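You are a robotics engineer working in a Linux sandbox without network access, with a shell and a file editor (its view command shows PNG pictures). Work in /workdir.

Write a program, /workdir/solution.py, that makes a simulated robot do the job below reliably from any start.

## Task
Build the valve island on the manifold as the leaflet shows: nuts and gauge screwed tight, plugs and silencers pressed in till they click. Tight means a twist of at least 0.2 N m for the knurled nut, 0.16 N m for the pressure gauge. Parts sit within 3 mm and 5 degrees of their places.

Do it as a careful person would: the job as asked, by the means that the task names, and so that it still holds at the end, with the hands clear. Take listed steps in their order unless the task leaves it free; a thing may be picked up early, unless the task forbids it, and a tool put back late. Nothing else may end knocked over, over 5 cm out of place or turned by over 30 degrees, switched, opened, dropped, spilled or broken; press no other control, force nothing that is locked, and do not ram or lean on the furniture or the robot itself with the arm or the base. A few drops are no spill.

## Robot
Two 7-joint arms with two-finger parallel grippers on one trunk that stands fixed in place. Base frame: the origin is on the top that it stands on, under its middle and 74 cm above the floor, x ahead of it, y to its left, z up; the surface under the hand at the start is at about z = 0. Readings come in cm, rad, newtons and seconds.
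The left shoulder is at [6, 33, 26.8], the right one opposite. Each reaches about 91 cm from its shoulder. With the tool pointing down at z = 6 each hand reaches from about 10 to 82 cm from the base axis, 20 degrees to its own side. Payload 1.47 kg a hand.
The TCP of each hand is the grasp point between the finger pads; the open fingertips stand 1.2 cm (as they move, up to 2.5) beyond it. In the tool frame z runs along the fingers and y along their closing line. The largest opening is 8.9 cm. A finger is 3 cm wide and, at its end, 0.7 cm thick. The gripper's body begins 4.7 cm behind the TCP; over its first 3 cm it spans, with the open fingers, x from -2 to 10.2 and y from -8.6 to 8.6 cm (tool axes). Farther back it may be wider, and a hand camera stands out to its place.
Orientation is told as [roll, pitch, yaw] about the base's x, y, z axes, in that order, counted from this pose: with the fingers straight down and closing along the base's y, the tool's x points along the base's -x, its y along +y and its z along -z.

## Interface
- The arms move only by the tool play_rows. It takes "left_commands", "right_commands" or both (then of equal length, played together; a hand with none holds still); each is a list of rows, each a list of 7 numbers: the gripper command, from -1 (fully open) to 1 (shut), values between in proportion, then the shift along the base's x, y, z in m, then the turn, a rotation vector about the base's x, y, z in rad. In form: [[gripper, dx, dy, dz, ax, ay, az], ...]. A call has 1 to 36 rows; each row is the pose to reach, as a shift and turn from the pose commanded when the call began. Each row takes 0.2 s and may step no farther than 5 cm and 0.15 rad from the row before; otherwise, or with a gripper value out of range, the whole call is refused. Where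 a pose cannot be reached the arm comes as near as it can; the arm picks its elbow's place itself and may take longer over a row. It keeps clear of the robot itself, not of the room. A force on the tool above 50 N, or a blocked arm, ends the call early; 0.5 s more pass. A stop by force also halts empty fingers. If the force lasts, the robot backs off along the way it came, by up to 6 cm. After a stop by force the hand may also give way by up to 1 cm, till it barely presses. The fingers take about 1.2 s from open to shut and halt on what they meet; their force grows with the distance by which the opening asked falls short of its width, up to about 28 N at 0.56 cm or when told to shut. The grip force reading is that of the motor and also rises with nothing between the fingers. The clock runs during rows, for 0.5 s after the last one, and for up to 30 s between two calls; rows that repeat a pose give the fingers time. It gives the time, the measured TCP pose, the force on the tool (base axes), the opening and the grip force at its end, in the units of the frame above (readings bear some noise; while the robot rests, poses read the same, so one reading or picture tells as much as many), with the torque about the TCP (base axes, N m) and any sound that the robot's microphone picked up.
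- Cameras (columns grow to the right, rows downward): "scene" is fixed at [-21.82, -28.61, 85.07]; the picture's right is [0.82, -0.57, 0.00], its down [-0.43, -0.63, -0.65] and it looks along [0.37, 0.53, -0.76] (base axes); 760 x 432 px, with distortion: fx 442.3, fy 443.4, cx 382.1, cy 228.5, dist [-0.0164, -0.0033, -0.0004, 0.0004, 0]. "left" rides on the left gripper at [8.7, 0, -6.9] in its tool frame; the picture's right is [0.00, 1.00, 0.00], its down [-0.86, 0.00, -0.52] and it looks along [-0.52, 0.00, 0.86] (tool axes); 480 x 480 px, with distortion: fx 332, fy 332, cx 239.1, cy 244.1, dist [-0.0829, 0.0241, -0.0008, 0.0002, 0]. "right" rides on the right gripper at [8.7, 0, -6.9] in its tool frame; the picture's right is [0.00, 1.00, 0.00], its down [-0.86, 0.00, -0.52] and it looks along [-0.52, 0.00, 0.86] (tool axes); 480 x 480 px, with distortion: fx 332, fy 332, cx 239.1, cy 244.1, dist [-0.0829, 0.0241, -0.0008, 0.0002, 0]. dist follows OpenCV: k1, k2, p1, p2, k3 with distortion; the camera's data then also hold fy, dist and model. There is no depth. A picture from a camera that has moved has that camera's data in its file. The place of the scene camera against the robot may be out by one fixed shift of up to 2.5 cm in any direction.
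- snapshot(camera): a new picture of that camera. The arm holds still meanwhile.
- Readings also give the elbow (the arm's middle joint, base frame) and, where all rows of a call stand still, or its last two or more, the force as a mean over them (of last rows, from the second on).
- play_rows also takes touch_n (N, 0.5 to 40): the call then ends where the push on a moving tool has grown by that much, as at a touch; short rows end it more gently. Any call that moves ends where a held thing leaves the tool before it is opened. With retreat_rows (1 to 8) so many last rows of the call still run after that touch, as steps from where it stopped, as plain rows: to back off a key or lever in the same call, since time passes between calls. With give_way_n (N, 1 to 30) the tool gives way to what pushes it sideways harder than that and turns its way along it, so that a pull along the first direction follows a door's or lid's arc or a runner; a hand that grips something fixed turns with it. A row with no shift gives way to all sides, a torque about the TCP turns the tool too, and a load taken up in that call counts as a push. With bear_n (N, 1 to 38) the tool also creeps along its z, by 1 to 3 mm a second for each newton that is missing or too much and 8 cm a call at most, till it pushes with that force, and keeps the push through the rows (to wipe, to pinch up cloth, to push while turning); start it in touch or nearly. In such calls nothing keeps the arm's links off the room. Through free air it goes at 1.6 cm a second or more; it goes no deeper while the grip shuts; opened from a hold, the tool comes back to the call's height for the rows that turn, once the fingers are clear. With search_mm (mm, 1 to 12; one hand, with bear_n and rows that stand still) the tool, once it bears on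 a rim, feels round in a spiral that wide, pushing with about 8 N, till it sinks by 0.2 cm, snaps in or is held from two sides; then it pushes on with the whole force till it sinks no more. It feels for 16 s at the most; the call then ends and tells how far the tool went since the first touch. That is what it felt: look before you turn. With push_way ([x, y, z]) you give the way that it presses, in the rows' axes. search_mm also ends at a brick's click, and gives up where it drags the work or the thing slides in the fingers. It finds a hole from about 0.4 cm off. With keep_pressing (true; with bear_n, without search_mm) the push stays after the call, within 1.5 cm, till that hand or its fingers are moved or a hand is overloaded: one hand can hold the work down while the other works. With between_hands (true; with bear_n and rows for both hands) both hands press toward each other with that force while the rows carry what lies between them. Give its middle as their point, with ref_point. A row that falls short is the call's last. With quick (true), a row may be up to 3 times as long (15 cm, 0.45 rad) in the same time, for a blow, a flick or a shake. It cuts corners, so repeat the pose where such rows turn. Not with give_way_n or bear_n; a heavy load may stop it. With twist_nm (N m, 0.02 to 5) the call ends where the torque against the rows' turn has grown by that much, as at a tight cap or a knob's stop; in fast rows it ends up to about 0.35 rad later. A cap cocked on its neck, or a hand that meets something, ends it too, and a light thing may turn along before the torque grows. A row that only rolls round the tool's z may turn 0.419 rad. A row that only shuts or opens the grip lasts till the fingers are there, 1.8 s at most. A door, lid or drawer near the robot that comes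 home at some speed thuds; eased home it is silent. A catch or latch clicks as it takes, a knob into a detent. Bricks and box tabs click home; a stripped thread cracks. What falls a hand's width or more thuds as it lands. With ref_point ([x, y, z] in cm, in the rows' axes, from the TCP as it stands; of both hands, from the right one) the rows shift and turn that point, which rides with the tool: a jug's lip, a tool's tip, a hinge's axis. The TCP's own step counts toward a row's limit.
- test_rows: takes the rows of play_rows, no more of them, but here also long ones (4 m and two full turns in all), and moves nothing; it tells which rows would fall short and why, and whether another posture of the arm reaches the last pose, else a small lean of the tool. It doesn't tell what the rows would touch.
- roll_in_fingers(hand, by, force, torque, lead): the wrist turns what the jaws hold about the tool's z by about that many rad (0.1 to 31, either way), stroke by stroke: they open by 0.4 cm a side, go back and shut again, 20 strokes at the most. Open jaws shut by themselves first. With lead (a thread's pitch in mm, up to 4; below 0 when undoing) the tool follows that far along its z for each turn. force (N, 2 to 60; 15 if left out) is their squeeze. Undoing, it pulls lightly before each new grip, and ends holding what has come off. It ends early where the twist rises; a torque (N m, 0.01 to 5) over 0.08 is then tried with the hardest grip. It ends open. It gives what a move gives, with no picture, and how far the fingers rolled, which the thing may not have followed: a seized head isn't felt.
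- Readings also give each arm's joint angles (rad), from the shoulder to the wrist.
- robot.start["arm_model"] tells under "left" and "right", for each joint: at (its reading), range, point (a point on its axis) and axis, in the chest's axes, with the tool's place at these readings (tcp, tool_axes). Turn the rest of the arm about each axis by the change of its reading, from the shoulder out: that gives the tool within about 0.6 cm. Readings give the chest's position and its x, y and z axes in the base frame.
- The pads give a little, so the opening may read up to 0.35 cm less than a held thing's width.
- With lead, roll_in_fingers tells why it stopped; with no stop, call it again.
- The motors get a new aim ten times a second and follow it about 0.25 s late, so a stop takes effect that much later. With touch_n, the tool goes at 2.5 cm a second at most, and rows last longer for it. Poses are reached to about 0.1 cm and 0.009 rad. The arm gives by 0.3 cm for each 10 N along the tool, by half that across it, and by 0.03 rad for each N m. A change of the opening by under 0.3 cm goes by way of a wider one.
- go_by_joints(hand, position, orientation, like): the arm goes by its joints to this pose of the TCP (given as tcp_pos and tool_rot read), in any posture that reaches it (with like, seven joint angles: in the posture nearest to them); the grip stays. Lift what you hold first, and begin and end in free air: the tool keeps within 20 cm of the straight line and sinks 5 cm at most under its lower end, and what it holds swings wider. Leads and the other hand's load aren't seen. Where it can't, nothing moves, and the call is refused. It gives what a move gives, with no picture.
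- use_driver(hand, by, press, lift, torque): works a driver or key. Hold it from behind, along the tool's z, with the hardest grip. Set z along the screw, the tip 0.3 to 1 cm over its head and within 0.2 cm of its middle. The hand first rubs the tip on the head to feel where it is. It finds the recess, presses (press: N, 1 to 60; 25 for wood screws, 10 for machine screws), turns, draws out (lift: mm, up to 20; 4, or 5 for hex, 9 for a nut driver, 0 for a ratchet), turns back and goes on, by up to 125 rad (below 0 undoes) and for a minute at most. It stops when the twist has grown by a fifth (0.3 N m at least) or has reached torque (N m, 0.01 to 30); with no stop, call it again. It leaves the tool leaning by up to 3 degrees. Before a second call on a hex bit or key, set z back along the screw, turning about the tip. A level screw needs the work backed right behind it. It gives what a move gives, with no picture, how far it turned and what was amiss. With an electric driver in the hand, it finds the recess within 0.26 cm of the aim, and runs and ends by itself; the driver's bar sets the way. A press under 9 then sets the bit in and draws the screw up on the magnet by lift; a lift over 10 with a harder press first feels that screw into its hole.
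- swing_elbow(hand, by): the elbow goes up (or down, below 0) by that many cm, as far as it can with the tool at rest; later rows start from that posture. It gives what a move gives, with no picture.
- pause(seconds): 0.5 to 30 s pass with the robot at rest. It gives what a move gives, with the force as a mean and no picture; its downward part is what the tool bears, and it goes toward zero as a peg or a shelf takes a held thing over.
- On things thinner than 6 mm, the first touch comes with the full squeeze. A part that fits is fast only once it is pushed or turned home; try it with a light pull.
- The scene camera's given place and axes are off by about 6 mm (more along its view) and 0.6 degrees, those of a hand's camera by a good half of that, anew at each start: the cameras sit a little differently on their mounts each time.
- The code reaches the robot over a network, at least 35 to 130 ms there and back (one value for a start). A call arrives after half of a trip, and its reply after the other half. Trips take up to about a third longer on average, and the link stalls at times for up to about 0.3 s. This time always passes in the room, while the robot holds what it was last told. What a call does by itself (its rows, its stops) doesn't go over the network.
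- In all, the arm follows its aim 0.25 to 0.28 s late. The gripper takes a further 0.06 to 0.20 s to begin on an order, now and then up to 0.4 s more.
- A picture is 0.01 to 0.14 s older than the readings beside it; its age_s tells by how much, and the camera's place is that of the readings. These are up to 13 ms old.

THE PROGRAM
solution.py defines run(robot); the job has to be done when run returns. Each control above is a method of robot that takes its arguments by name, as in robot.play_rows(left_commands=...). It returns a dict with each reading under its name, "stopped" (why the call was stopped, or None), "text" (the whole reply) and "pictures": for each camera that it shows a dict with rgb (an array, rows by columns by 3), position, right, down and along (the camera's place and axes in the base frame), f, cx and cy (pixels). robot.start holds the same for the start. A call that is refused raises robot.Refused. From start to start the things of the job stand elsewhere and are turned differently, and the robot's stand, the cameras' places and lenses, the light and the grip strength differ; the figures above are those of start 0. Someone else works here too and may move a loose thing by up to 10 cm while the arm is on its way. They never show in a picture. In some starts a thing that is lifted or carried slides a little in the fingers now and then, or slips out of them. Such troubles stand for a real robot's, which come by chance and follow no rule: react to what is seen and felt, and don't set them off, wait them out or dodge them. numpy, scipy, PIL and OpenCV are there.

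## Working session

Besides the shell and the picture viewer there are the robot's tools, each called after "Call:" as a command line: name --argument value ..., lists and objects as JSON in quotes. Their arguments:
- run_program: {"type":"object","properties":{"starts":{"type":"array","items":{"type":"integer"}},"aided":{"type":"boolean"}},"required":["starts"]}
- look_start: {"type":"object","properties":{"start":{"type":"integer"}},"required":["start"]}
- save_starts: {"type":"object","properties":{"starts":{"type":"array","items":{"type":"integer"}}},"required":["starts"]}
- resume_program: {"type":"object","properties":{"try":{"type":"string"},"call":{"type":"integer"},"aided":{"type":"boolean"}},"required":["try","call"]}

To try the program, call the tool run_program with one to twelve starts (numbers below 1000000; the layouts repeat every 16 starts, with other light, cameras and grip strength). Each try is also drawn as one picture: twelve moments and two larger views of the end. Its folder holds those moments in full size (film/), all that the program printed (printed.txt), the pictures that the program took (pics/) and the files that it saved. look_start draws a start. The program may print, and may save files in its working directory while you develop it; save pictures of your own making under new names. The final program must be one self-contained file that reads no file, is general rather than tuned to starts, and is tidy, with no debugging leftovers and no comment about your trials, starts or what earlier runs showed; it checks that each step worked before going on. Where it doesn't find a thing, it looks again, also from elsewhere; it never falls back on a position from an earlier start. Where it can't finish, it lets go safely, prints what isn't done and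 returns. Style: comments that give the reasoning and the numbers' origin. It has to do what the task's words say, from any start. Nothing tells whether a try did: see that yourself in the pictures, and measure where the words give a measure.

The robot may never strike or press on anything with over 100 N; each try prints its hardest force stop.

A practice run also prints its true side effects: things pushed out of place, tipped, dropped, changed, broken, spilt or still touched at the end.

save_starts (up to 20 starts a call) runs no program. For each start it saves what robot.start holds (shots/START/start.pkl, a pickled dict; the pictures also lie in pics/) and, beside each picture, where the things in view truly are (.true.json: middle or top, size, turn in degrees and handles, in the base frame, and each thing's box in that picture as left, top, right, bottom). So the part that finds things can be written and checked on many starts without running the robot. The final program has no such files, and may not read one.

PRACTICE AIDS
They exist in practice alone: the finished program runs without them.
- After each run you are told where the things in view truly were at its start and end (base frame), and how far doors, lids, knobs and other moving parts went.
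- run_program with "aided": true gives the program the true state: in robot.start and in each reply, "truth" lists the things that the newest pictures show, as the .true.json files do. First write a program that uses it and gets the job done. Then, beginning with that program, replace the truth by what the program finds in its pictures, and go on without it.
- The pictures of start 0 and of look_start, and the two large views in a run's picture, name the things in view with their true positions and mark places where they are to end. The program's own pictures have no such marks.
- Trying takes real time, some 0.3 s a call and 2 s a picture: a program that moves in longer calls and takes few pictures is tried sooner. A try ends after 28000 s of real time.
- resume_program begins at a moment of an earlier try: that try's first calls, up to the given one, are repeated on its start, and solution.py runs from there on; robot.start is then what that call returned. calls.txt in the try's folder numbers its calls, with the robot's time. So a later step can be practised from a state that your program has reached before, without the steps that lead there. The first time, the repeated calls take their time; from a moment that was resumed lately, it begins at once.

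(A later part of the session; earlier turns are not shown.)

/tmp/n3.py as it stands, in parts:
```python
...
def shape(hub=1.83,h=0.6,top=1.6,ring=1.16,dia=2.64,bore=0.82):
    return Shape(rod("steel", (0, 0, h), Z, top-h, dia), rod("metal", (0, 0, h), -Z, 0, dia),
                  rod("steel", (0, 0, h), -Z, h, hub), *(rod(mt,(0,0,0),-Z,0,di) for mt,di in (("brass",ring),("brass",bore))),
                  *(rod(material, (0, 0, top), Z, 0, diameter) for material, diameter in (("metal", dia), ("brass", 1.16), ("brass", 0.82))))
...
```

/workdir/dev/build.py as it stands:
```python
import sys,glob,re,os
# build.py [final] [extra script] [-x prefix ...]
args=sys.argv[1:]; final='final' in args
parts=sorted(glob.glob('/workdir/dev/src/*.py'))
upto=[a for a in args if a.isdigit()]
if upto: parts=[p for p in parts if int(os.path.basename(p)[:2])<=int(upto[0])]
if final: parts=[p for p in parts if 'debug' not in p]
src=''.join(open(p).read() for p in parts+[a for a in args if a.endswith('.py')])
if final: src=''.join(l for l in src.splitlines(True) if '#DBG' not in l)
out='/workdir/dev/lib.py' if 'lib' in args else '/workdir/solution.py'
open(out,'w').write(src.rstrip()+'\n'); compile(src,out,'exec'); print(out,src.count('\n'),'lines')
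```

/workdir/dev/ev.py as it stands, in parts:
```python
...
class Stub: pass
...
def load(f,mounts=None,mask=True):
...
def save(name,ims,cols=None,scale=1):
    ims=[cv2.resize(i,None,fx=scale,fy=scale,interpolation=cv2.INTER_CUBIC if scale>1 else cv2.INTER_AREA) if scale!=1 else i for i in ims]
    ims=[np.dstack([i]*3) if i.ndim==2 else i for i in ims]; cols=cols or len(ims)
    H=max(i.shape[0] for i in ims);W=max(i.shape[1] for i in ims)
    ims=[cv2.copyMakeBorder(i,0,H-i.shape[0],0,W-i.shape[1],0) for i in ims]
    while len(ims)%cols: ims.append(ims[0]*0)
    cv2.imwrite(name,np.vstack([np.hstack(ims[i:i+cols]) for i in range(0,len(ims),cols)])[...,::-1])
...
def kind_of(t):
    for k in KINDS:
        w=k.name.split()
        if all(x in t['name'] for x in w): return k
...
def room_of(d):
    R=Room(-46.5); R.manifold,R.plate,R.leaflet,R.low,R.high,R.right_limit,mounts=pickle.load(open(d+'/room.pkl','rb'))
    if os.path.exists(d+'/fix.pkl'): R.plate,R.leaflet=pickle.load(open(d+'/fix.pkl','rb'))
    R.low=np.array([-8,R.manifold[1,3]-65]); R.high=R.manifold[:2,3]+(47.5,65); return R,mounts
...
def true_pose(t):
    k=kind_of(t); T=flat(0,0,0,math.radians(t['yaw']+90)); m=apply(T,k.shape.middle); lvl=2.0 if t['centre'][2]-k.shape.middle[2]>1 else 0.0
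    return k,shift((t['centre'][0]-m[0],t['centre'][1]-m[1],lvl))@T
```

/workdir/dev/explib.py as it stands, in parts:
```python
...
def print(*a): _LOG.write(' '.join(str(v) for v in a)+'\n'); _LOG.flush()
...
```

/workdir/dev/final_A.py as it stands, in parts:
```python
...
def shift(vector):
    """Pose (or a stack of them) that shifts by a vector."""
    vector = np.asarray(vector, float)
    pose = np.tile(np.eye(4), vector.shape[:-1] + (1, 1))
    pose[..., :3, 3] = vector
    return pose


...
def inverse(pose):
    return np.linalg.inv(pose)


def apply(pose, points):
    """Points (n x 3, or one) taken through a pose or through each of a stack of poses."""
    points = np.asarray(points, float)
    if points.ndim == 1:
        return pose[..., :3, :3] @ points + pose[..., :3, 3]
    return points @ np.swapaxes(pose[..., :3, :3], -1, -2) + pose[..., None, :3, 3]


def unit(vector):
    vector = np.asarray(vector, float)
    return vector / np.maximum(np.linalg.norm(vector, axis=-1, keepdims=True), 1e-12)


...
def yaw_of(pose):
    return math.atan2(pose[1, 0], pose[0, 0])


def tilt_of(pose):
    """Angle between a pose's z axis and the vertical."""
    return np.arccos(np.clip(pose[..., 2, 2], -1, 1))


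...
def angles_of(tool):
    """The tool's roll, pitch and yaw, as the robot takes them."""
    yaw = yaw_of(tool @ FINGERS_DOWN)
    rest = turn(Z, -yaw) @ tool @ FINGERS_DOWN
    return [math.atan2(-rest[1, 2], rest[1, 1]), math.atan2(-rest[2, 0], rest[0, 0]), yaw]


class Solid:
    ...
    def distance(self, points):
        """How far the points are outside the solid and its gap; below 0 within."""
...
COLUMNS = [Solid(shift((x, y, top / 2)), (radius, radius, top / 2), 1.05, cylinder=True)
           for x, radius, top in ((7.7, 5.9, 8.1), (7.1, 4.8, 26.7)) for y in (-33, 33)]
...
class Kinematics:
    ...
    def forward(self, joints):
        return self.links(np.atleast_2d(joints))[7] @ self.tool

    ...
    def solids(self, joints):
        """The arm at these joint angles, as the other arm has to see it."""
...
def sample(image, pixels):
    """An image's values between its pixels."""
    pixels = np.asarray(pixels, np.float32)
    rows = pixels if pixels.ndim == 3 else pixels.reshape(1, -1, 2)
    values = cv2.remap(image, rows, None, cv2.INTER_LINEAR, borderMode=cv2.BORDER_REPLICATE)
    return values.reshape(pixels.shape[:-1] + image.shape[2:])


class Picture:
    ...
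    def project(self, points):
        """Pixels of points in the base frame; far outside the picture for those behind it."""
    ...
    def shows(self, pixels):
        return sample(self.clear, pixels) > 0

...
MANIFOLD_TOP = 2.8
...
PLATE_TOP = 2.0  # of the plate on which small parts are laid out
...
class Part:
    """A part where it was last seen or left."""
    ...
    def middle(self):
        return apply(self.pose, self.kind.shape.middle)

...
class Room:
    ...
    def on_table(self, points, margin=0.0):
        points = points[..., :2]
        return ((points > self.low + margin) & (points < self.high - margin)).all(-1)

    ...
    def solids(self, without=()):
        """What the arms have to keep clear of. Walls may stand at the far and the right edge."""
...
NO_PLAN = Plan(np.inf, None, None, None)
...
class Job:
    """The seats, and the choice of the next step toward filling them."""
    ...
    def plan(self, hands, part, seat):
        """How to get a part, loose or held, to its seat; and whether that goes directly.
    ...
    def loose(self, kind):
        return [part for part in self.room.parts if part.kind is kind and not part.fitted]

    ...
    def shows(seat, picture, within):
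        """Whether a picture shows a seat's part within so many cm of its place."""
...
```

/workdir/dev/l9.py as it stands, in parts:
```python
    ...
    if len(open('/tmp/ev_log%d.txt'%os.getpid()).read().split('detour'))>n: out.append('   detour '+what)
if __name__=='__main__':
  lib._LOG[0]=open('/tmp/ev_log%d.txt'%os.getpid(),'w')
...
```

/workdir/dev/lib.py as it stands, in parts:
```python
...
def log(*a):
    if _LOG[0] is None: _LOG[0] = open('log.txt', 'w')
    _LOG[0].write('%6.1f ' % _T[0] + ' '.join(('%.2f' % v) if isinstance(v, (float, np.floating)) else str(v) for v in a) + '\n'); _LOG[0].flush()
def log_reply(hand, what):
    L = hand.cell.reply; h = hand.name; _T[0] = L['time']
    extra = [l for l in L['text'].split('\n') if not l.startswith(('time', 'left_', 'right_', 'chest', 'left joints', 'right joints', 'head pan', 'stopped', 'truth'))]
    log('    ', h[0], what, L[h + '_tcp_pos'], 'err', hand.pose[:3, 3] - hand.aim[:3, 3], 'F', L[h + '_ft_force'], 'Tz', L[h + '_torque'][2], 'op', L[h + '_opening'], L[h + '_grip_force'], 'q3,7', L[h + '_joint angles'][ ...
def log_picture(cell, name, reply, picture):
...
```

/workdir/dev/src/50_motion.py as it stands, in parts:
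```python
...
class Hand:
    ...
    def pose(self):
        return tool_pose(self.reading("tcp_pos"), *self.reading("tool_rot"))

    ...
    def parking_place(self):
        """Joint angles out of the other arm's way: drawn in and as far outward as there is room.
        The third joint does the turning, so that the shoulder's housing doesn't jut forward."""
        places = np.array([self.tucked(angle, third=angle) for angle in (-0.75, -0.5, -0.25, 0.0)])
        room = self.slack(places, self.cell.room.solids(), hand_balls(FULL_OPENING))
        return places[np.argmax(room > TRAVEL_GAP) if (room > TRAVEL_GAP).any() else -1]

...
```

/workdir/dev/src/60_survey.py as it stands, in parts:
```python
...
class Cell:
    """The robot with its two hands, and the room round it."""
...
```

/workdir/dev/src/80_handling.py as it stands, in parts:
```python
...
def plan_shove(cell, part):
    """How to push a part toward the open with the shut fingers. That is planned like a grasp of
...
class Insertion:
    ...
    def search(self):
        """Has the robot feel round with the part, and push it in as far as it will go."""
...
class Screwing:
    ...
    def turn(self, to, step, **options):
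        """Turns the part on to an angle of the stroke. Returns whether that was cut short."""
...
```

View /tmp/m.png

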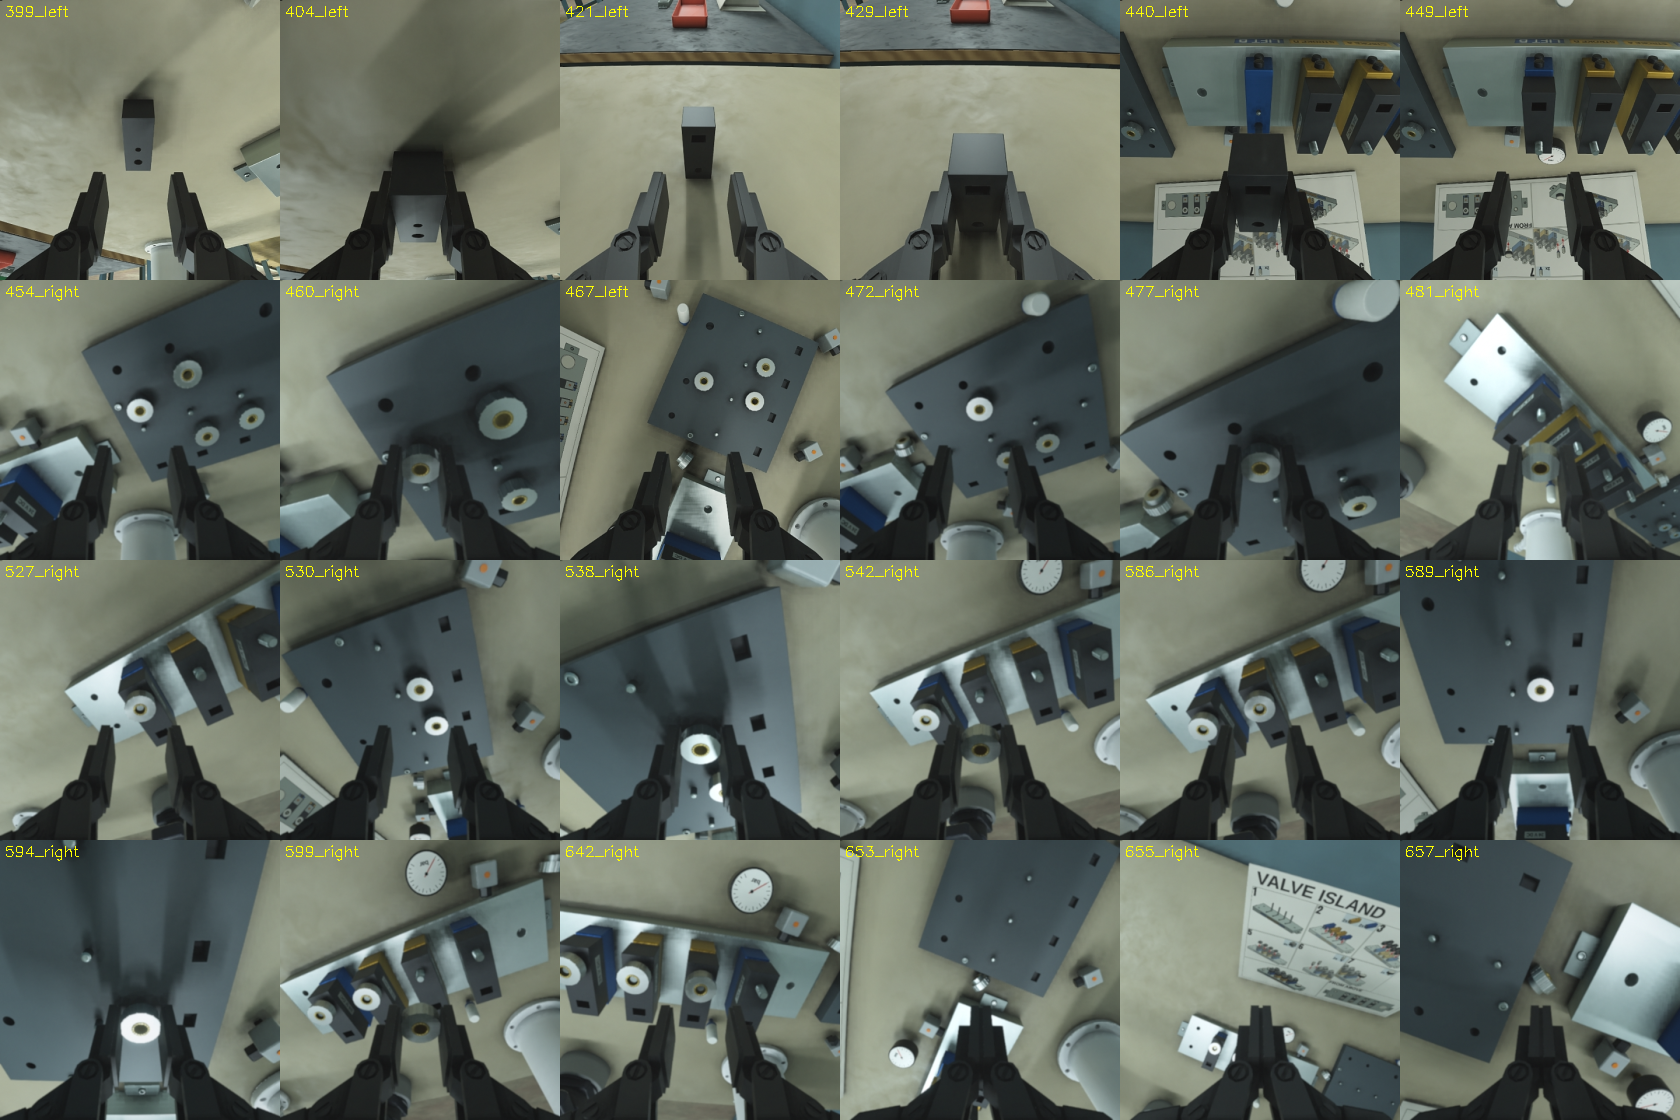

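```bash
cd /workdir/runs/027_start136; sed -n 404,422p calls.txt | tr '\n' ';'; echo; cat pics/657_right.json | tr -d ' \n' | cut -c1-700; python - <<'EOF'
import glob,cv2,numpy as np
a=cv2.resize(cv2.imread('pics/657_right.png')[110:370,110:370],(650,650),interpolation=cv2.INTER_CUBIC)
b=cv2.resize(cv2.imread('pics/477_right.png')[260:440,0:180],(650,650),interpolation=cv2.INTER_CUBIC)
cv2.imwrite('/tmp/m.png',np.hstack([a,b]))
ims=[]
for s in (128,129,130,131,132,133,134,135,137):
    f=cv2.imread(f'../027_start{s}/film.png'); 
    last=sorted(glob.glob(f'../027_start{s}/pics/*.png'),key=lambda p:int(p.split('/')[-1].split('_')[0]))[-1]
    ims.append(cv2.putText(cv2.resize(cv2.imread(last),(440,440)),str(s),(4,22),0,0.8,(0,255,255),2))
cv2.imwrite('/tmp/m2.png',np.vstack([np.hstack(ims[i:i+3]) for i in range(0,9,3)]))
EOF
```

```text
404 766.2 s snapshot;405 769.1 s go_by_joints;406 771.6 s go_by_joints;407 774.0 s go_by_joints;408 775.5 s play_rows;409 775.6 s snapshot;410 779.0 s play_rows;411 782.3 s play_rows;412 783.9 s play_rows;413 785.4 s play_rows;414 785.5 s snapshot;415 786.5 s play_rows;416 787.6 s play_rows;417 788.5 s go_by_joints;418 790.2 s go_by_joints;419 791.9 s go_by_joints;420 794.2 s go_by_joints;421 794.3 s snapshot;422 799.6 s go_by_joints;
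{"position":[24.93,-39.59,17.28],"right":[-0.3837,0.9235,0.0009],"down":[0.8818,0.3661,0.2973],"along":[0.2742,0.115,-0.9548],"f":332.0,"cx":239.1,"cy":244.1,"fy":332.0,"dist":[-0.0829,0.0241,-0.0008,0.0002,0],"model":"radial","age_s":0.135}
```

View /tmp/m.png

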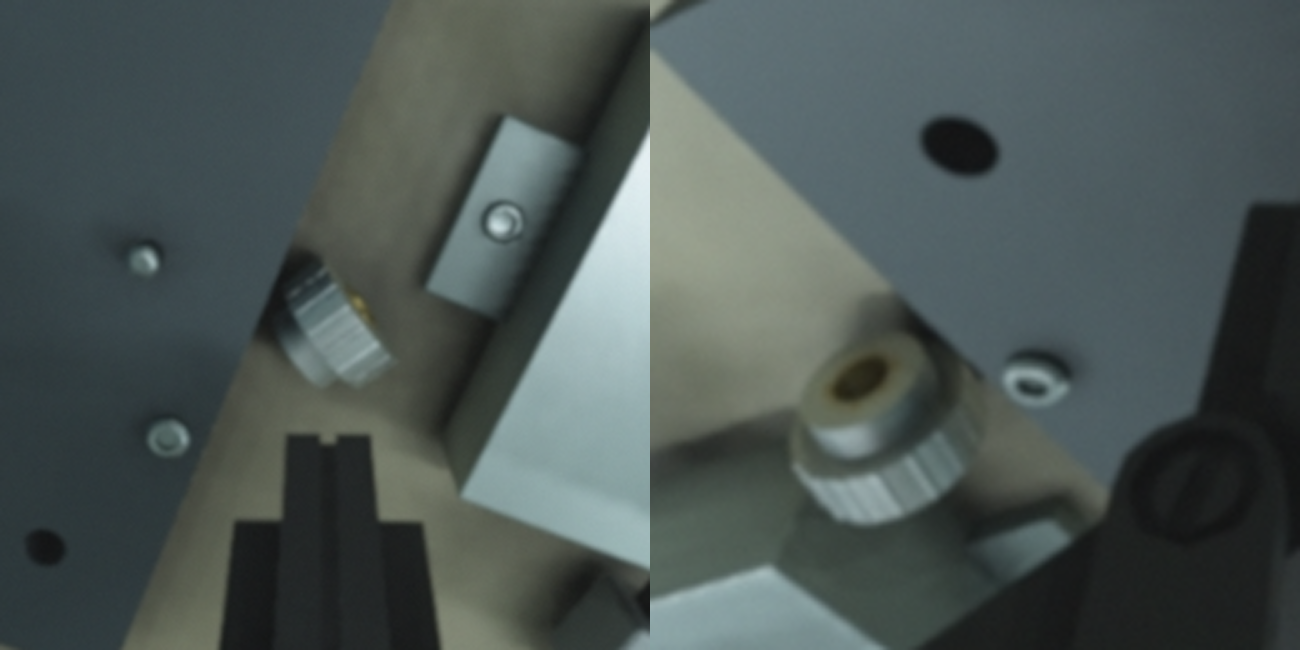

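View /tmp/m2.png

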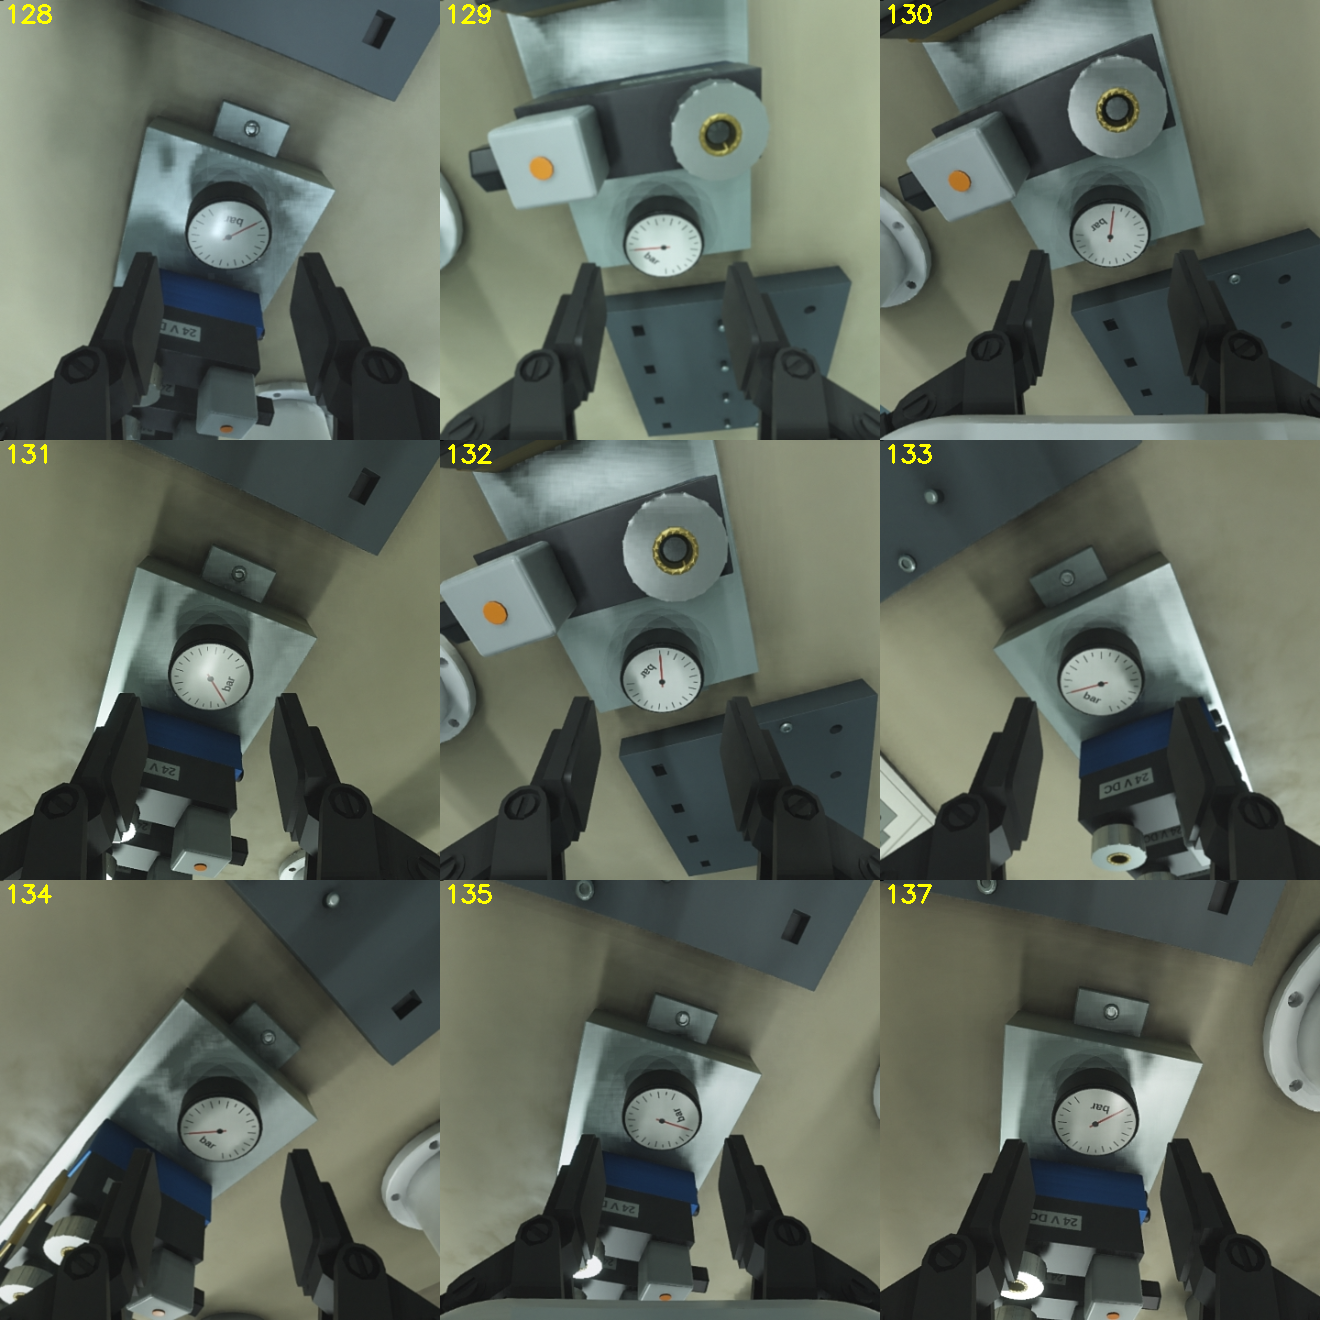

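```bash
cd /workdir; cat > /tmp/d1.py <<'EOF'
import glob,re,pickle,numpy as np
np.set_printoptions(precision=1,suppress=True)
n=0
for f in sorted(glob.glob('runs/0[12]*/log.txt')):
    L=open(f).read().split('\n'); d=f[:-8]
    if not any('SEAT ' in l for l in L): continue
    n+=1
    try: man=pickle.load(open(d+'/room.pkl','rb'))[0][:3,3]
    except Exception: continue
    for i,l in enumerate(L):
        if 'TROUBLE' in l and 'slipped' in l:
            kind=re.search(r'the (.*) has slipped',l).group(1)
            g=next((j for j in range(i,0,-1) if 'gripped' in L[j]),None)
            pos=lambda s:np.array(eval(re.search(r'\[[-\d., ]+\]',s).group(0)))
            moves=[x for x in L[(g or i-8)-3:i] if re.search(r' [lr] (go|rows)',x)]
            new=next((x for x in L[i:] if ' new '+kind in x),'')
            m=re.search(r'new \D*\[(.*?)\].*tilt (\S+)',new)
            print(d[5:],kind,'dt %.0f'%(float(l.split()[0])-float(L[g or i].split()[0])),'moves',len(moves),'pick',pos(moves[0])-man,'noticed',pos(moves[-1])-man,'landed',m and np.array(m.group(1).split(),float)-man,m and m.group(2))
print(n,'runs')
EOF
python /tmp/d1.py
```

```text
020_start44 gold valve dt 3 moves 5 pick [14.7 18.2  3.2] noticed [14.2 17.7 12. ] landed [14.7 17.9  1.7] 0.0
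020_start44 gold valve dt 2 moves 4 pick [14.2  9.2  3.2] noticed [14.3  9.1 11.3] landed [14.4  8.7  1.7] 0.0
020_start46 coil dt 4 moves 5 pick [13.6 48.2  3.1] noticed [ 6.7  1.3 18.4] landed [21.9 22.7  1.4] 90.0
020_start48 coil dt 2 moves 4 pick [ 5.7 42.   3.5] noticed [ 4.3 43.  11.6] landed [ 6.5 41.6  1.4] 0.0
020_start48 plug dt 4 moves 5 pick [ 19.7 -30.6   3.9] noticed [11.5  0.8 21.8] landed [ 19.8 -29.6   1.3] 36.1
024_start73 coil dt 2 moves 4 pick [-16.7  28.3   3.6] noticed [-18.1  26.8  11.4] landed [-16.2  28.8   1.4] 0.0
024_start78 coil dt 2 moves 4 pick [13.6 48.2  3.1] noticed [13.4 48.1 11.2] landed [12.6 48.8  1.4] 0.0
024_start82 gold valve dt 2 moves 4 pick [-21.   29.2   3.5] noticed [-21.2  29.3  11.6] landed [-21.3  31.2   1.7] 0.0
024_start82 blue valve dt 2 moves 4 pick [14.6 23.6  3.2] noticed [14.6 23.8 11.3] landed [14.5 15.4  1.3] 90.0
024_start82 blue valve dt 11 moves 8 pick [13.3 28.9  3. ] noticed [17.8 25.5 22.9] landed [-0.5 25.6  1.3] 90.0
024_start82 blue valve dt 5 moves 5 pick [18.1 31.1  3.2] noticed [ 0.  -8.5 17.8] landed [12.   8.2  1.3] 90.0
024_start82 coil dt 4 moves 5 pick [16.   2.3  3.1] noticed [12.9  2.6 13.6] landed [15.5  2.   1.4] 0.0
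024_start82 nut dt 2 moves 4 pick [  2.4 -28.7   5.4] noticed [  2.3 -28.6  13.5] landed [ -9.6 -35.6   0.8] 0.0
025_start109 blue valve dt 6 moves 5 pick [-13.2  43.5   3.2] noticed [-13.2  38.6   9.5] landed [-15.2  36.4   1.3] 90.0
025_start109 coil dt 14 moves 10 pick [10.  37.1  3.5] noticed [-21.   45.   14.5] landed [-20.7  46.7   3.8] 90.0
025_start111 blue valve dt 2 moves 4 pick [-12.1  12.2   3.2] noticed [-12.2  12.3  11.2] landed [-9.8 12.3  1.3] 90.0
025_start111 blue valve dt 3 moves 5 pick [-21.8  31.5   3.1] noticed [-21.   31.3  11.3] landed [-10.4  29.6   1.7] 173.6
025_start111 coil dt 2 moves 4 pick [-9.  24.6  3.3] noticed [-5.9 22.8 10.7] landed [-5.7 25.7  1.4] 0.0
025_start111 coil dt 3 moves 5 pick [-6.5 26.2  3. ] noticed [-6.  25.9 11.5] landed [-8.2 25.9  1.4] 0.0
025_start90 nut dt 2 moves 4 pick [  1.5 -21.2   3.9] noticed [  1.5 -23.   11.8] landed [  8.8 -20.    0.8] 180.0
026_start115 coil dt 3 moves 4 pick [-11.2   3.4   3.4] noticed [-11.1   3.6  11.6] landed [-10.7   3.5   1.4] 180.0
026_start126 coil dt 2 moves 4 pick [-24.3  22.1   3.5] noticed [-25.5  25.3  11. ] landed [-26.9  19.7   1.4] 0.0
46 runs
```

```bash
cd /workdir; cat dev/ev.py | cut -c1-220; ls dev; ls /tmp/*.py | tr '\n' ' '; du -sh runs; df -h /workdir | tail -1
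```

```text
# helpers for offline evaluation
import sys,glob,pickle,time,os; sys.path.insert(0,'/workdir/dev')
from lib import *
import lib
lib._LOG[0]=open('/tmp/ev_log.txt','w')
class Stub: pass
_cells={}
def cell_for(f):
    dd=os.path.dirname(f)
    if dd not in _cells:
        c=Stub(); c.robot=Stub(); c.robot.start=c.reply=pickle.load(open(dd+'/start.pkl','rb')); c.hands=[Hand(c,'left'),Hand(c,'right')]; _cells[dd]=c
    return _cells[dd]
def load(f,mounts=None,mask=True):
    d=pickle.load(open(f,'rb')); p=dict(d['pic']); p['rgb']=cv2.imdecode(p['rgb'],1); h=d['cam']
    if h=='scene': P=Picture(p,camera_pose(p),np.eye(4))
    else:
        tool=tool_pose(d[h+'_tcp_pos'],*d[h+'_tool_rot'])
        P=Picture(p,tool,inverse(tool)@d['pose'] if mounts is None else mounts[h])
        if mask:
            c=cell_for(f); c.reply=d

            c.hands[h=='right'].hide_robot(P)
    P.d=d; P.hand=h; P.truth=d['truth']; P.f=f; return P
def save(name,ims,cols=None,scale=1):
    ims=[cv2.resize(i,None,fx=scale,fy=scale,interpolation=cv2.INTER_CUBIC if scale>1 else cv2.INTER_AREA) if scale!=1 else i for i in ims]
    ims=[np.dstack([i]*3) if i.ndim==2 else i for i in ims]; cols=cols or len(ims)
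    H=max(i.shape[0] for i in ims);W=max(i.shape[1] for i in ims)
    ims=[cv2.copyMakeBorder(i,0,H-i.shape[0],0,W-i.shape[1],0) for i in ims]
    while len(ims)%cols: ims.append(ims[0]*0)
    cv2.imwrite(name,np.vstack([np.hstack(ims[i:i+cols]) for i in range(0,len(ims),cols)])[...,::-1])
def load_old(f):
    d=pickle.load(open(f,'rb')); h=d['cam']; tool=tool_pose(d[h+'_tcp_pos'],*d[h+'_tool_rot'])
    v=np.array({'left':[0.009,-0.054,-0.135,-0.003,0.005,-0.003],'right':[0.447,0.196,0.67,-0.005,-0.002,0.001]}[h])
    m=frame((0,1,0),unit((-.856,0,-.517)),unit((-.517,0,.856)),(8.65,0,-6.93))@shift(v[:3])@turn_by(v[3:])
    P=Picture(d['pictures'][h],tool,m); P.d=d; P.hand=h; P.truth=d.get('truth'); P.f=f; return P
def overlay(P,shape,pose,size=300,span=None,colour=(255,0,255),gain=1.0,txt=None):
    mid=apply(pose,shape.middle); c=P.project(mid); half=span or 1.1*shape.radius*P.focal[0]/np.linalg.norm(mid-P.eye); s=size/2/half
    M=np.array([[s,0,size/2-s*c[0]],[0,s,size/2-s*c[1]]]); im=cv2.warpAffine(P.rgb,M,(size,size),flags=cv2.INTER_CUBIC)
    if gain!=1: im=(255*(im/255.)**(1/gain)).astype(np.uint8)
    pts=shape.edges(pose,P)[0]
    if len(pts):
        for q in P.project(pts)@M[:,:2].T+M[:,2]: cv2.circle(im,tuple(np.round(q*8).astype(int)),5,colour,-1,cv2.LINE_AA,3)
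    if txt: cv2.putText(im,txt,(2,12),0,0.42,(255,255,0),1)
    return im
def kind_of(t):
    for k in KINDS:
        w=k.name.split()
        if all(x in t['name'] for x in w): return k
def compare(parts,truth):
    out=[]; used=set()
    for t in truth:
        k=kind_of(t)
        if k is None: continue
        near=sorted(parts,key=lambda p:np.linalg.norm(p.middle[:2]-t['centre'][:2]))[:1]
        if not near or np.linalg.norm(near[0].middle[:2]-t['centre'][:2])>2: out.append('MISS %s %s'%(k.name,t['centre'])); continue
        p=near[0]; used.add(id(p)); e=p.middle-t['centre']; dy=math.degrees(wrap(yaw_of(p.pose)-math.radians(t['yaw']+90)))
        bad=p.kind is not k or abs(math.degrees(tilt_of(p.pose))-t['tilt'])>10 or (not k.round and t['tilt']<2 and abs(dy)>10) or np.abs(e).max()>0.6
        if bad: out.append('BAD %s as %s e%s dyaw %.0f tilt %.0f/%d'%(k.name,p.kind.name,e,dy,math.degrees(tilt_of(p.pose)),t['tilt']))
    return out+['extra %s %s t%.0f'%(p.kind.name,p.middle,math.degrees(tilt_of(p.pose))) for p in parts if id(p) not in used]
def all_truth(Ps):
    out=[]
    for P in Ps:
        for t in P.truth:
            if not any(u['name']==t['name'] and np.linalg.norm(np.subtract(u['centre'],t['centre']))<0.5 for u in out): out.append(t)
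    return out
DIRS=sorted(glob.glob('/workdir/runs/01[67]_start*'))
def room_of(d):
    R=Room(-46.5); R.manifold,R.plate,R.leaflet,R.low,R.high,R.right_limit,mounts=pickle.load(open(d+'/room.pkl','rb'))
    if os.path.exists(d+'/fix.pkl'): R.plate,R.leaflet=pickle.load(open(d+'/fix.pkl','rb'))
    R.low=np.array([-8,R.manifold[1,3]-65]); R.high=R.manifold[:2,3]+(47.5,65); return R,mounts
def pics_of(d,pat='p*.pkl'):
    R,mounts=room_of(d); last={}; out=[]
    for f in sorted(glob.glob(d+'/p[0-9]*.pkl')):
        import fnmatch
        want=any(fnmatch.fnmatch(os.path.basename(f),p) for p in pat.split(','))
        if not want and (len(last)==2 or 'over' not in f): continue
        P=load(f,mounts); last[P.hand]=P.balance(R.expected(P),last.get(P.hand))
        if want: out.append(P)
    return R,out
def aim_of(P,d=18): return apply(P.pose,(0,0,d))
def true_pose(t):
    k=kind_of(t); T=flat(0,0,0,math.radians(t['yaw']+90)); m=apply(T,k.shape.middle); lvl=2.0 if t['centre'][2]-k.shape.middle[2]>1 else 0.0
    return k,shift((t['centre'][0]-m[0],t['centre'][1]-m[1],lvl))@T
ba0.py
ba1.py
build.py
c1.py
c2.py
cal10.pkl
e1.py
e10.py
e11.py
e12.py
e2.py
e20.py
e21.py
e22.py
e3.py
e4.py
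e5.py
e6.py
e7.py
e8.py
e9.py
ev.py
explib.py
fake.py
final_A.py
kin0.py
l1.py
l2.py
l3.py
l4.py
l4b.py
l5.py
l6.py
l7.py
l8.py
l9.py
layouts.pkl
lib.py
links.py
mk.sh
mont.py
pm.py
src
stats.py
u10.py
u2.py
u3.py
vis0.py
/tmp/70_old.py /tmp/c1.py /tmp/c2.py /tmp/c3.py /tmp/c4.py /tmp/d1.py /tmp/e.py /tmp/f1.py /tmp/f2.py /tmp/f3.py /tmp/f4.py /tmp/g1.py /tmp/g2.py /tmp/g3.py /tmp/g4.py /tmp/g5.py /tmp/g6.py /tmp/h1.py /tmp/h2.py /tmp/h3.py /tmp/j1.py /tmp/j2.py /tmp/k1.py /tmp/k2.py /tmp/k3.py /tmp/k4.py /tmp/k5.py /tmp/k6.py /tmp/k7.py /tmp/l1.py /tmp/m.py /tmp/m1.py /tmp/n1.py /tmp/n2.py /tmp/n3.py /tmp/n4.py /tmp/n5.py /tmp/p1.py /tmp/p2.py /tmp/p3.py /tmp/p4.py /tmp/p5.py /tmp/r1.py /tmp/s1.py /tmp/s2.py /tmp/s3.py /tmp/s4.py /tmp/s5.py /tmp/sol_018.py /tmp/sol_020.py /tmp/sol_020_again.py /tmp/sub.py /tmp/t.py /tmp/t1.py /tmp/t2.py /tmp/t3.py /tmp/t4.py /tmp/t5.py /tmp/t6.py /tmp/t7.py /tmp/u1.py /tmp/u10.py /tmp/u2.py /tmp/u3.py /tmp/u4.py /tmp/u5.py /tmp/u6.py /tmp/u7.py /tmp/u8.py /tmp/u9.py /tmp/unused.py /tmp/v.py /tmp/v1.py /tmp/wrap.py /tmp/x1.py 4.2G	runs
/dev/vda        252G  5.7G   76G   7% /
```

```bash
cd /workdir; grep -l plan_shove /tmp/*.py | grep -v sol_ | tr '\n' ' '; echo; f=$(grep -l "plan_shove" /tmp/[spqn][0-9].py | xargs ls -t | head -1); echo $f; cat $f | cut -c1-260; ls -d runs/02[456]_*/ | tr '\n' ' '
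```

```text
/tmp/s1.py /tmp/s2.py /tmp/s3.py 
/tmp/s3.py
import sys; sys.path.insert(0,'/tmp')
from s1 import *
R.parts=[q for q in R.parts if q is p or 'valve' not in q.kind.name]
J=Job(c)
for s in J.seats[:0]: q=Part(s.kind,s.pose,20); q.fitted=True; R.parts.append(q)
T0=p.pose; rng=np.random.default_rng(0)
print(p.middle)
for i in range(int(sys.argv[1])):
    e=rng.normal(0,1,3)*(0.2,0.15,0.03)*(i>0)
    p.pose=moved(T0,(e[0],e[1],0),e[2]*Z); t=time.time(); P=plan_shove(c,p); t=time.time()-t
    then=''
    if P is not NO_PLAN:
        by=P.accesses[2].place[:3,3]-P.accesses[0].place[:3,3]; p.pose=moved(p.pose,by*7/8); then='%s %s'%(by,log_plan(J.plan(c.hands,p,J.seats[3])[0])[:16])
    print(e,log_plan(P)[:60],'%.1fs'%t,then)
runs/024_start70/ runs/024_start71/ runs/024_start72/ runs/024_start73/ runs/024_start74/ runs/024_start75/ runs/024_start76/ runs/024_start78/ runs/024_start81/ runs/024_start82/ runs/025_start100/ runs/025_start101/ runs/025_start109/ runs/025_start111/ runs/025_start90/ runs/025_start96/ runs/025_start98/ runs/025_start99/ runs/026_start112/ runs/026_start114/ runs/026_start115/ runs/026_start116/ runs/026_start117/ runs/026_start120/ runs/026_start123/ runs/026_start125/ runs/026_start126/ runs/026_start127/ 
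```

```bash
cat > /tmp/mc.py <<'EOF'
import sys; sys.path.insert(0,'/workdir/dev')
from ev import *
from multiprocessing import Pool
DIRS={}
for d in sorted(glob.glob('/workdir/runs/02[456]_start*')): DIRS[int(d.split('start')[1])%16]=d
_L={}
def layout(n):
    if n not in _L:
        d=DIRS[n]; T=[]
        for f in sorted(glob.glob(d+'/p0*_over.pkl')+glob.glob(d+'/p0*_cal.pkl'))[:14]:
            for t in pickle.load(open(f,'rb'))['truth']:
                if kind_of(t) and not any(u['name']==t['name'] and np.linalg.norm(np.subtract(u['centre'],t['centre']))<0.5 for u in T): T.append(t)
        _L[n]=(pickle.load(open(d+'/start.pkl','rb')),pickle.load(open(d+'/room.pkl','rb')),T)
    return _L[n]
def cell_of(n):
    start,room,T=layout(n); r=Stub(); r.start=dict(start); c=Cell(r); R=c.room
    R.manifold,R.plate,R.leaflet,R.low,R.high,R.right_limit,m=room
    for h in c.hands: h.mount=m[h.name]
    for h in c.hands:
        q=h.parking_place(); tp=h.arm.forward(q)[0]; c.reply[h.name+'_joint angles']=list(q); c.reply[h.name+'_tcp_pos']=tp[:3,3]; c.reply[h.name+'_tool_rot']=angles_of(tp)
    R.parts=[Part(*true_pose(t),12) for t in T]
    return c
def true_gap(R,p):
    S=[s for s in R.solids([p])+COLUMNS if s.high[2]>apply(p.pose,p.kind.shape.corners)[:,2].min()+0.8]
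    pts=apply(p.pose,p.kind.shape.points)
    return min((s.distance(pts)+s.gap).min() for s in S)
def case(seed):
    rng=np.random.default_rng(seed); n=sorted(DIRS)[seed%len(DIRS)]; c=cell_of(n); R=c.room; J=Job(c)
    k=rng.integers(19)
    for s in J.seats[:k]:
        l=J.loose(s.kind)
        if l: R.parts.remove(l[rng.integers(len(l))])
        q=Part(s.kind,s.pose,20); q.fitted=True; R.parts.append(q); s.done=True; s.part=q
    seat=J.seats[k]; l=J.loose(seat.kind)
    if not l: return None
    p=l[rng.integers(len(l))]; kind=p.kind; a=p.middle[:2].copy()
    if rng.random()<0.4:
        w=seat.pose[:2,3]-a; a=a+unit(w)*min(rng.random()*25,np.linalg.norm(w))
    rest=kind.rests[0] if rng.random()<0.25 else kind.rests[rng.integers(len(kind.rests))]
    T=turn(Z,rng.random()*math.tau)@rest; roll=rng.normal(0,7 if kind.round else 3.5,2)
    def put(xy):
        on=lambda F,h:(np.abs(apply(inverse(F),(*xy,0))[:2])<h).all()
        lev=MANIFOLD_TOP if on(R.manifold,(5.2,17.8)) else PLATE_TOP if on(R.plate,(9.5,10.5)) else 0
        p.pose=shift((*(xy-apply(T,kind.shape.middle)[:2]),lev))@T; return lev
    lev=put(a)
    for i in range(200):
        if true_gap(R,p)>0: break
        lev=put(a+rng.normal(0,0.3+0.05*i,2))
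    a=p.middle[:2].copy(); last=p.pose; N=int(np.linalg.norm(roll)/0.15)+1
    for i in range(1,N+1):
        l2=put(a+roll*i/N)
        if l2>lev: break
        if true_gap(R,p)<0:
            if l2<lev: continue
            break
        last,lev=p.pose,l2
    p.pose=last
    return c,J,seat,p,lev,n
def one(seed):
    r=case(seed)
    if r is None: return None
    c,J,seat,p,lev,n=r; R=c.room; g=true_gap(R,p); t=time.time()
    near=min(np.linalg.norm(p.middle[:2]-f) for f in ((0,0),(6,33),(6,-33)))
    if not R.on_table(p.middle): res='off'
    elif g>4 and near>22 and lev<2.5: res='open'
    elif J.plan(c.hands,p,seat)[0] is not NO_PLAN: res='grasp'
    else: res='shove' if plan_shove(c,p) is not NO_PLAN else 'STUCK'
    return seed,res,n,p.kind.name,lev,p.middle,p.middle-R.manifold[:3,3],math.degrees(tilt_of(p.pose)),g,time.time()-t
if __name__=='__main__':
    seeds=range(int(sys.argv[1]),int(sys.argv[2])) if sys.argv[1].isdigit() else [r[0] for r in pickle.load(open(sys.argv[1],'rb')) if r[1] in sys.argv[2].split(',')]
    with Pool(2) as P: out=[r for r in P.imap_unordered(one,seeds) if r]
    if sys.argv[1].isdigit(): pickle.dump(out,open('/tmp/mc_%s.pkl'%sys.argv[1],'wb'))
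    print(sorted(collections.Counter((r[1],r[4]) for r in out).items()),'max t %.0f'%max(r[-1] for r in out))
    for r in sorted(out,key=lambda r:r[3]):
        if r[1]=='STUCK': print(r[0],'L%d'%r[2],r[3],'lev',r[4],r[5].round(1),'man',r[6][:2].round(1),'tilt %.0f gap %.1f t %.0f'%r[7:])
EOF
cd /workdir; python dev/build.py lib; export OMP_NUM_THREADS=1 OPENBLAS_NUM_THREADS=1; time timeout 570 python /tmp/mc.py 0 500 2>&1 | tail -50
```

```text
/workdir/dev/lib.py 2947 lines
[(('STUCK', 0), 17), (('STUCK', 2.0), 8), (('STUCK', 2.8), 9), (('grasp', 0), 223), (('grasp', 2.0), 22), (('grasp', 2.8), 25), (('open', 0), 102), (('open', 2.0), 29), (('shove', 0), 15), (('shove', 2.0), 4), (('shove', 2.8), 4)] max t 16
450 L2 blue valve lev 2.8 [ 29.  -12.    4.5] man [3.  9.1] tilt 0 gap 0.0 t 6
34 L2 gold valve lev 2.8 [ 26.1 -18.4   4.5] man [0.1 2.6] tilt 157 gap 0.0 t 2
160 L0 gold valve lev 2.8 [21.1 26.8  4.5] man [0.1 2.8] tilt 174 gap 0.0 t 2
155 L11 gold valve lev 2.8 [ 26.5 -18.9   4.5] man [ 0.5 -2.9] tilt 0 gap 0.0 t 3
440 L8 gold valve lev 2.8 [ 26.8 -19.4   4.5] man [ 0.8 -3.4] tilt 0 gap 0.0 t 3
16 L0 nut lev 0 [27.9 14.7  0.8] man [ 6.9 -9.3] tilt 180 gap 0.0 t 2
31 L15 nut lev 0 [ 29.5 -40.3   0.8] man [  3.5 -19.3] tilt 0 gap 0.0 t 2
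61 L13 nut lev 2.0 [43.  -4.6  2.8] man [ 12.  -28.6] tilt 180 gap 0.6 t 3
63 L15 nut lev 2.0 [ 35.  -51.4   2.8] man [  9.  -30.4] tilt 180 gap 0.1 t 2
92 L12 nut lev 2.8 [ 28.5 -16.8   3.6] man [ 2.5 -5.8] tilt 0 gap 0.0 t 4
109 L13 nut lev 2.0 [39.9 -5.1  2.8] man [  8.9 -29.1] tilt 180 gap 3.6 t 2
127 L15 nut lev 0 [ 29.4 -40.3   0.8] man [  3.4 -19.3] tilt 0 gap 0.0 t 2
137 L9 nut lev 0 [ 12.5 -38.5   0.8] man [ -8.5 -27.5] tilt 0 gap 0.1 t 2
188 L12 nut lev 2.0 [ 30.1 -49.    2.8] man [  4.1 -38. ] tilt 180 gap 1.7 t 2
267 L11 nut lev 2.0 [ 29.4 -55.7   2.8] man [  3.4 -39.8] tilt 180 gap 2.6 t 2
270 L14 nut lev 0 [34.   2.4  0.8] man [  3.  -21.6] tilt 0 gap 0.0 t 2
274 L2 nut lev 0 [ 24.  -42.3   1.2] man [ -1.9 -21.3] tilt 57 gap 0.0 t 1
298 L10 nut lev 2.0 [ 21.4 -33.2   2.8] man [  0.4 -37.2] tilt 180 gap 0.0 t 1
314 L10 nut lev 2.0 [ 20.1 -25.5   2.8] man [ -0.9 -29.5] tilt 180 gap 0.7 t 2
334 L14 nut lev 0 [35.8  3.2  1.3] man [  4.8 -20.8] tilt 90 gap 0.9 t 1
338 L2 nut lev 2.8 [ 27.7 -26.5   3.6] man [ 1.7 -5.4] tilt 0 gap 0.0 t 3
359 L7 nut lev 2.0 [ 39.  -49.3   2.8] man [ 13.  -38.3] tilt 180 gap 0.4 t 2
475 L11 nut lev 0 [ 22.1 -36.2   1.2] man [ -3.9 -20.2] tilt 57 gap 0.8 t 1
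53 L5 plug lev 0 [16.6 32.2  1.7] man [-14.4   8.2] tilt 90 gap 1.7 t 2
138 L10 plug lev 0 [ 28.9 -41.4   1.7] man [  7.9 -45.4] tilt 90 gap 0.0 t 2
235 L11 plug lev 0 [ 16.3 -26.9   1.1] man [ -9.6 -10.9] tilt 90 gap 2.6 t 2
249 L9 plug lev 0 [ 13.5 -42.9   1.6] man [ -7.5 -31.9] tilt 0 gap 0.0 t 2
262 L6 plug lev 2.8 [ 24.9 -16.4   4.6] man [-1.1 -5.4] tilt 43 gap 0.1 t 1
432 L0 plug lev 0 [ 9.2 25.5  1.7] man [-11.8   1.5] tilt 90 gap 0.0 t 2
448 L0 plug lev 0 [14.5 23.2  1.8] man [-6.5 -0.8] tilt 43 gap 0.0 t 1
463 L15 plug lev 2.8 [ 21.6 -14.9   3.9] man [-4.4  6.1] tilt 90 gap 0.1 t 1
89 L9 silencer lev 0 [ 14.1 -19.8   0.8] man [-6.9 -8.8] tilt 90 gap 0.1 t 2
226 L2 silencer lev 0 [ 14.  -30.7   2.2] man [-12.   -9.6] tilt 0 gap 0.0 t 10
488 L8 silencer lev 0 [ 40.6 -55.9   0.8] man [ 14.6 -39.9] tilt 90 gap 0.0 t 1
real	7m50.553s
user	14m54.643s
sys	0m26.430s
```

```bash
cat > /tmp/pl.py <<'EOF'
import sys; sys.path.insert(0,'/tmp')
from mc import *
ims=[]
for n in (0,2,5,7,10,13,14,15):
    d=DIRS[n]; R,mounts=room_of(d); best=(0,None)
    g=np.stack(np.meshgrid(np.arange(-10.5,10.5,.06),np.arange(-11.5,11.5,.06),indexing='ij'),-1); pts=apply(R.plate,np.dstack([g,np.full(g.shape[:2],2.1)]).reshape(-1,3)).reshape(g.shape[:2]+(3,))
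    acc=np.zeros(g.shape[:2]+(3,)); W=np.zeros(g.shape[:2])
    for f in sorted(glob.glob(d+'/p[0-9]*.pkl')):
        if not any(w in f for w in ('over','cal','look','hover')): continue
        D=pickle.load(open(f,'rb')); e=D['pose'][:3,3]
        if np.linalg.norm(e[:2]-R.plate[:2,3])>16: continue
        P=load(f,mounts); px=P.project(pts); v=unit(P.eye-pts)
        w=P.shows(px)*(v[...,2]**6/np.linalg.norm(P.eye-pts,axis=-1)*20)**6
        acc+=sample(P.rgb,px)*w[...,None]; W+=w
    im=(acc/np.maximum(W,1e-20)[...,None]).astype(np.uint8); im=(255*(im/255.)**0.7).astype(np.uint8)
    ims.append(cv2.putText(im,'L%d yaw %.0f'%(n,math.degrees(yaw_of(R.plate))),(3,14),0,0.5,(255,255,0),1))
save('/tmp/m.png',ims,4)
EOF
cd /workdir; python /tmp/pl.py
```

```text
(no output)
```

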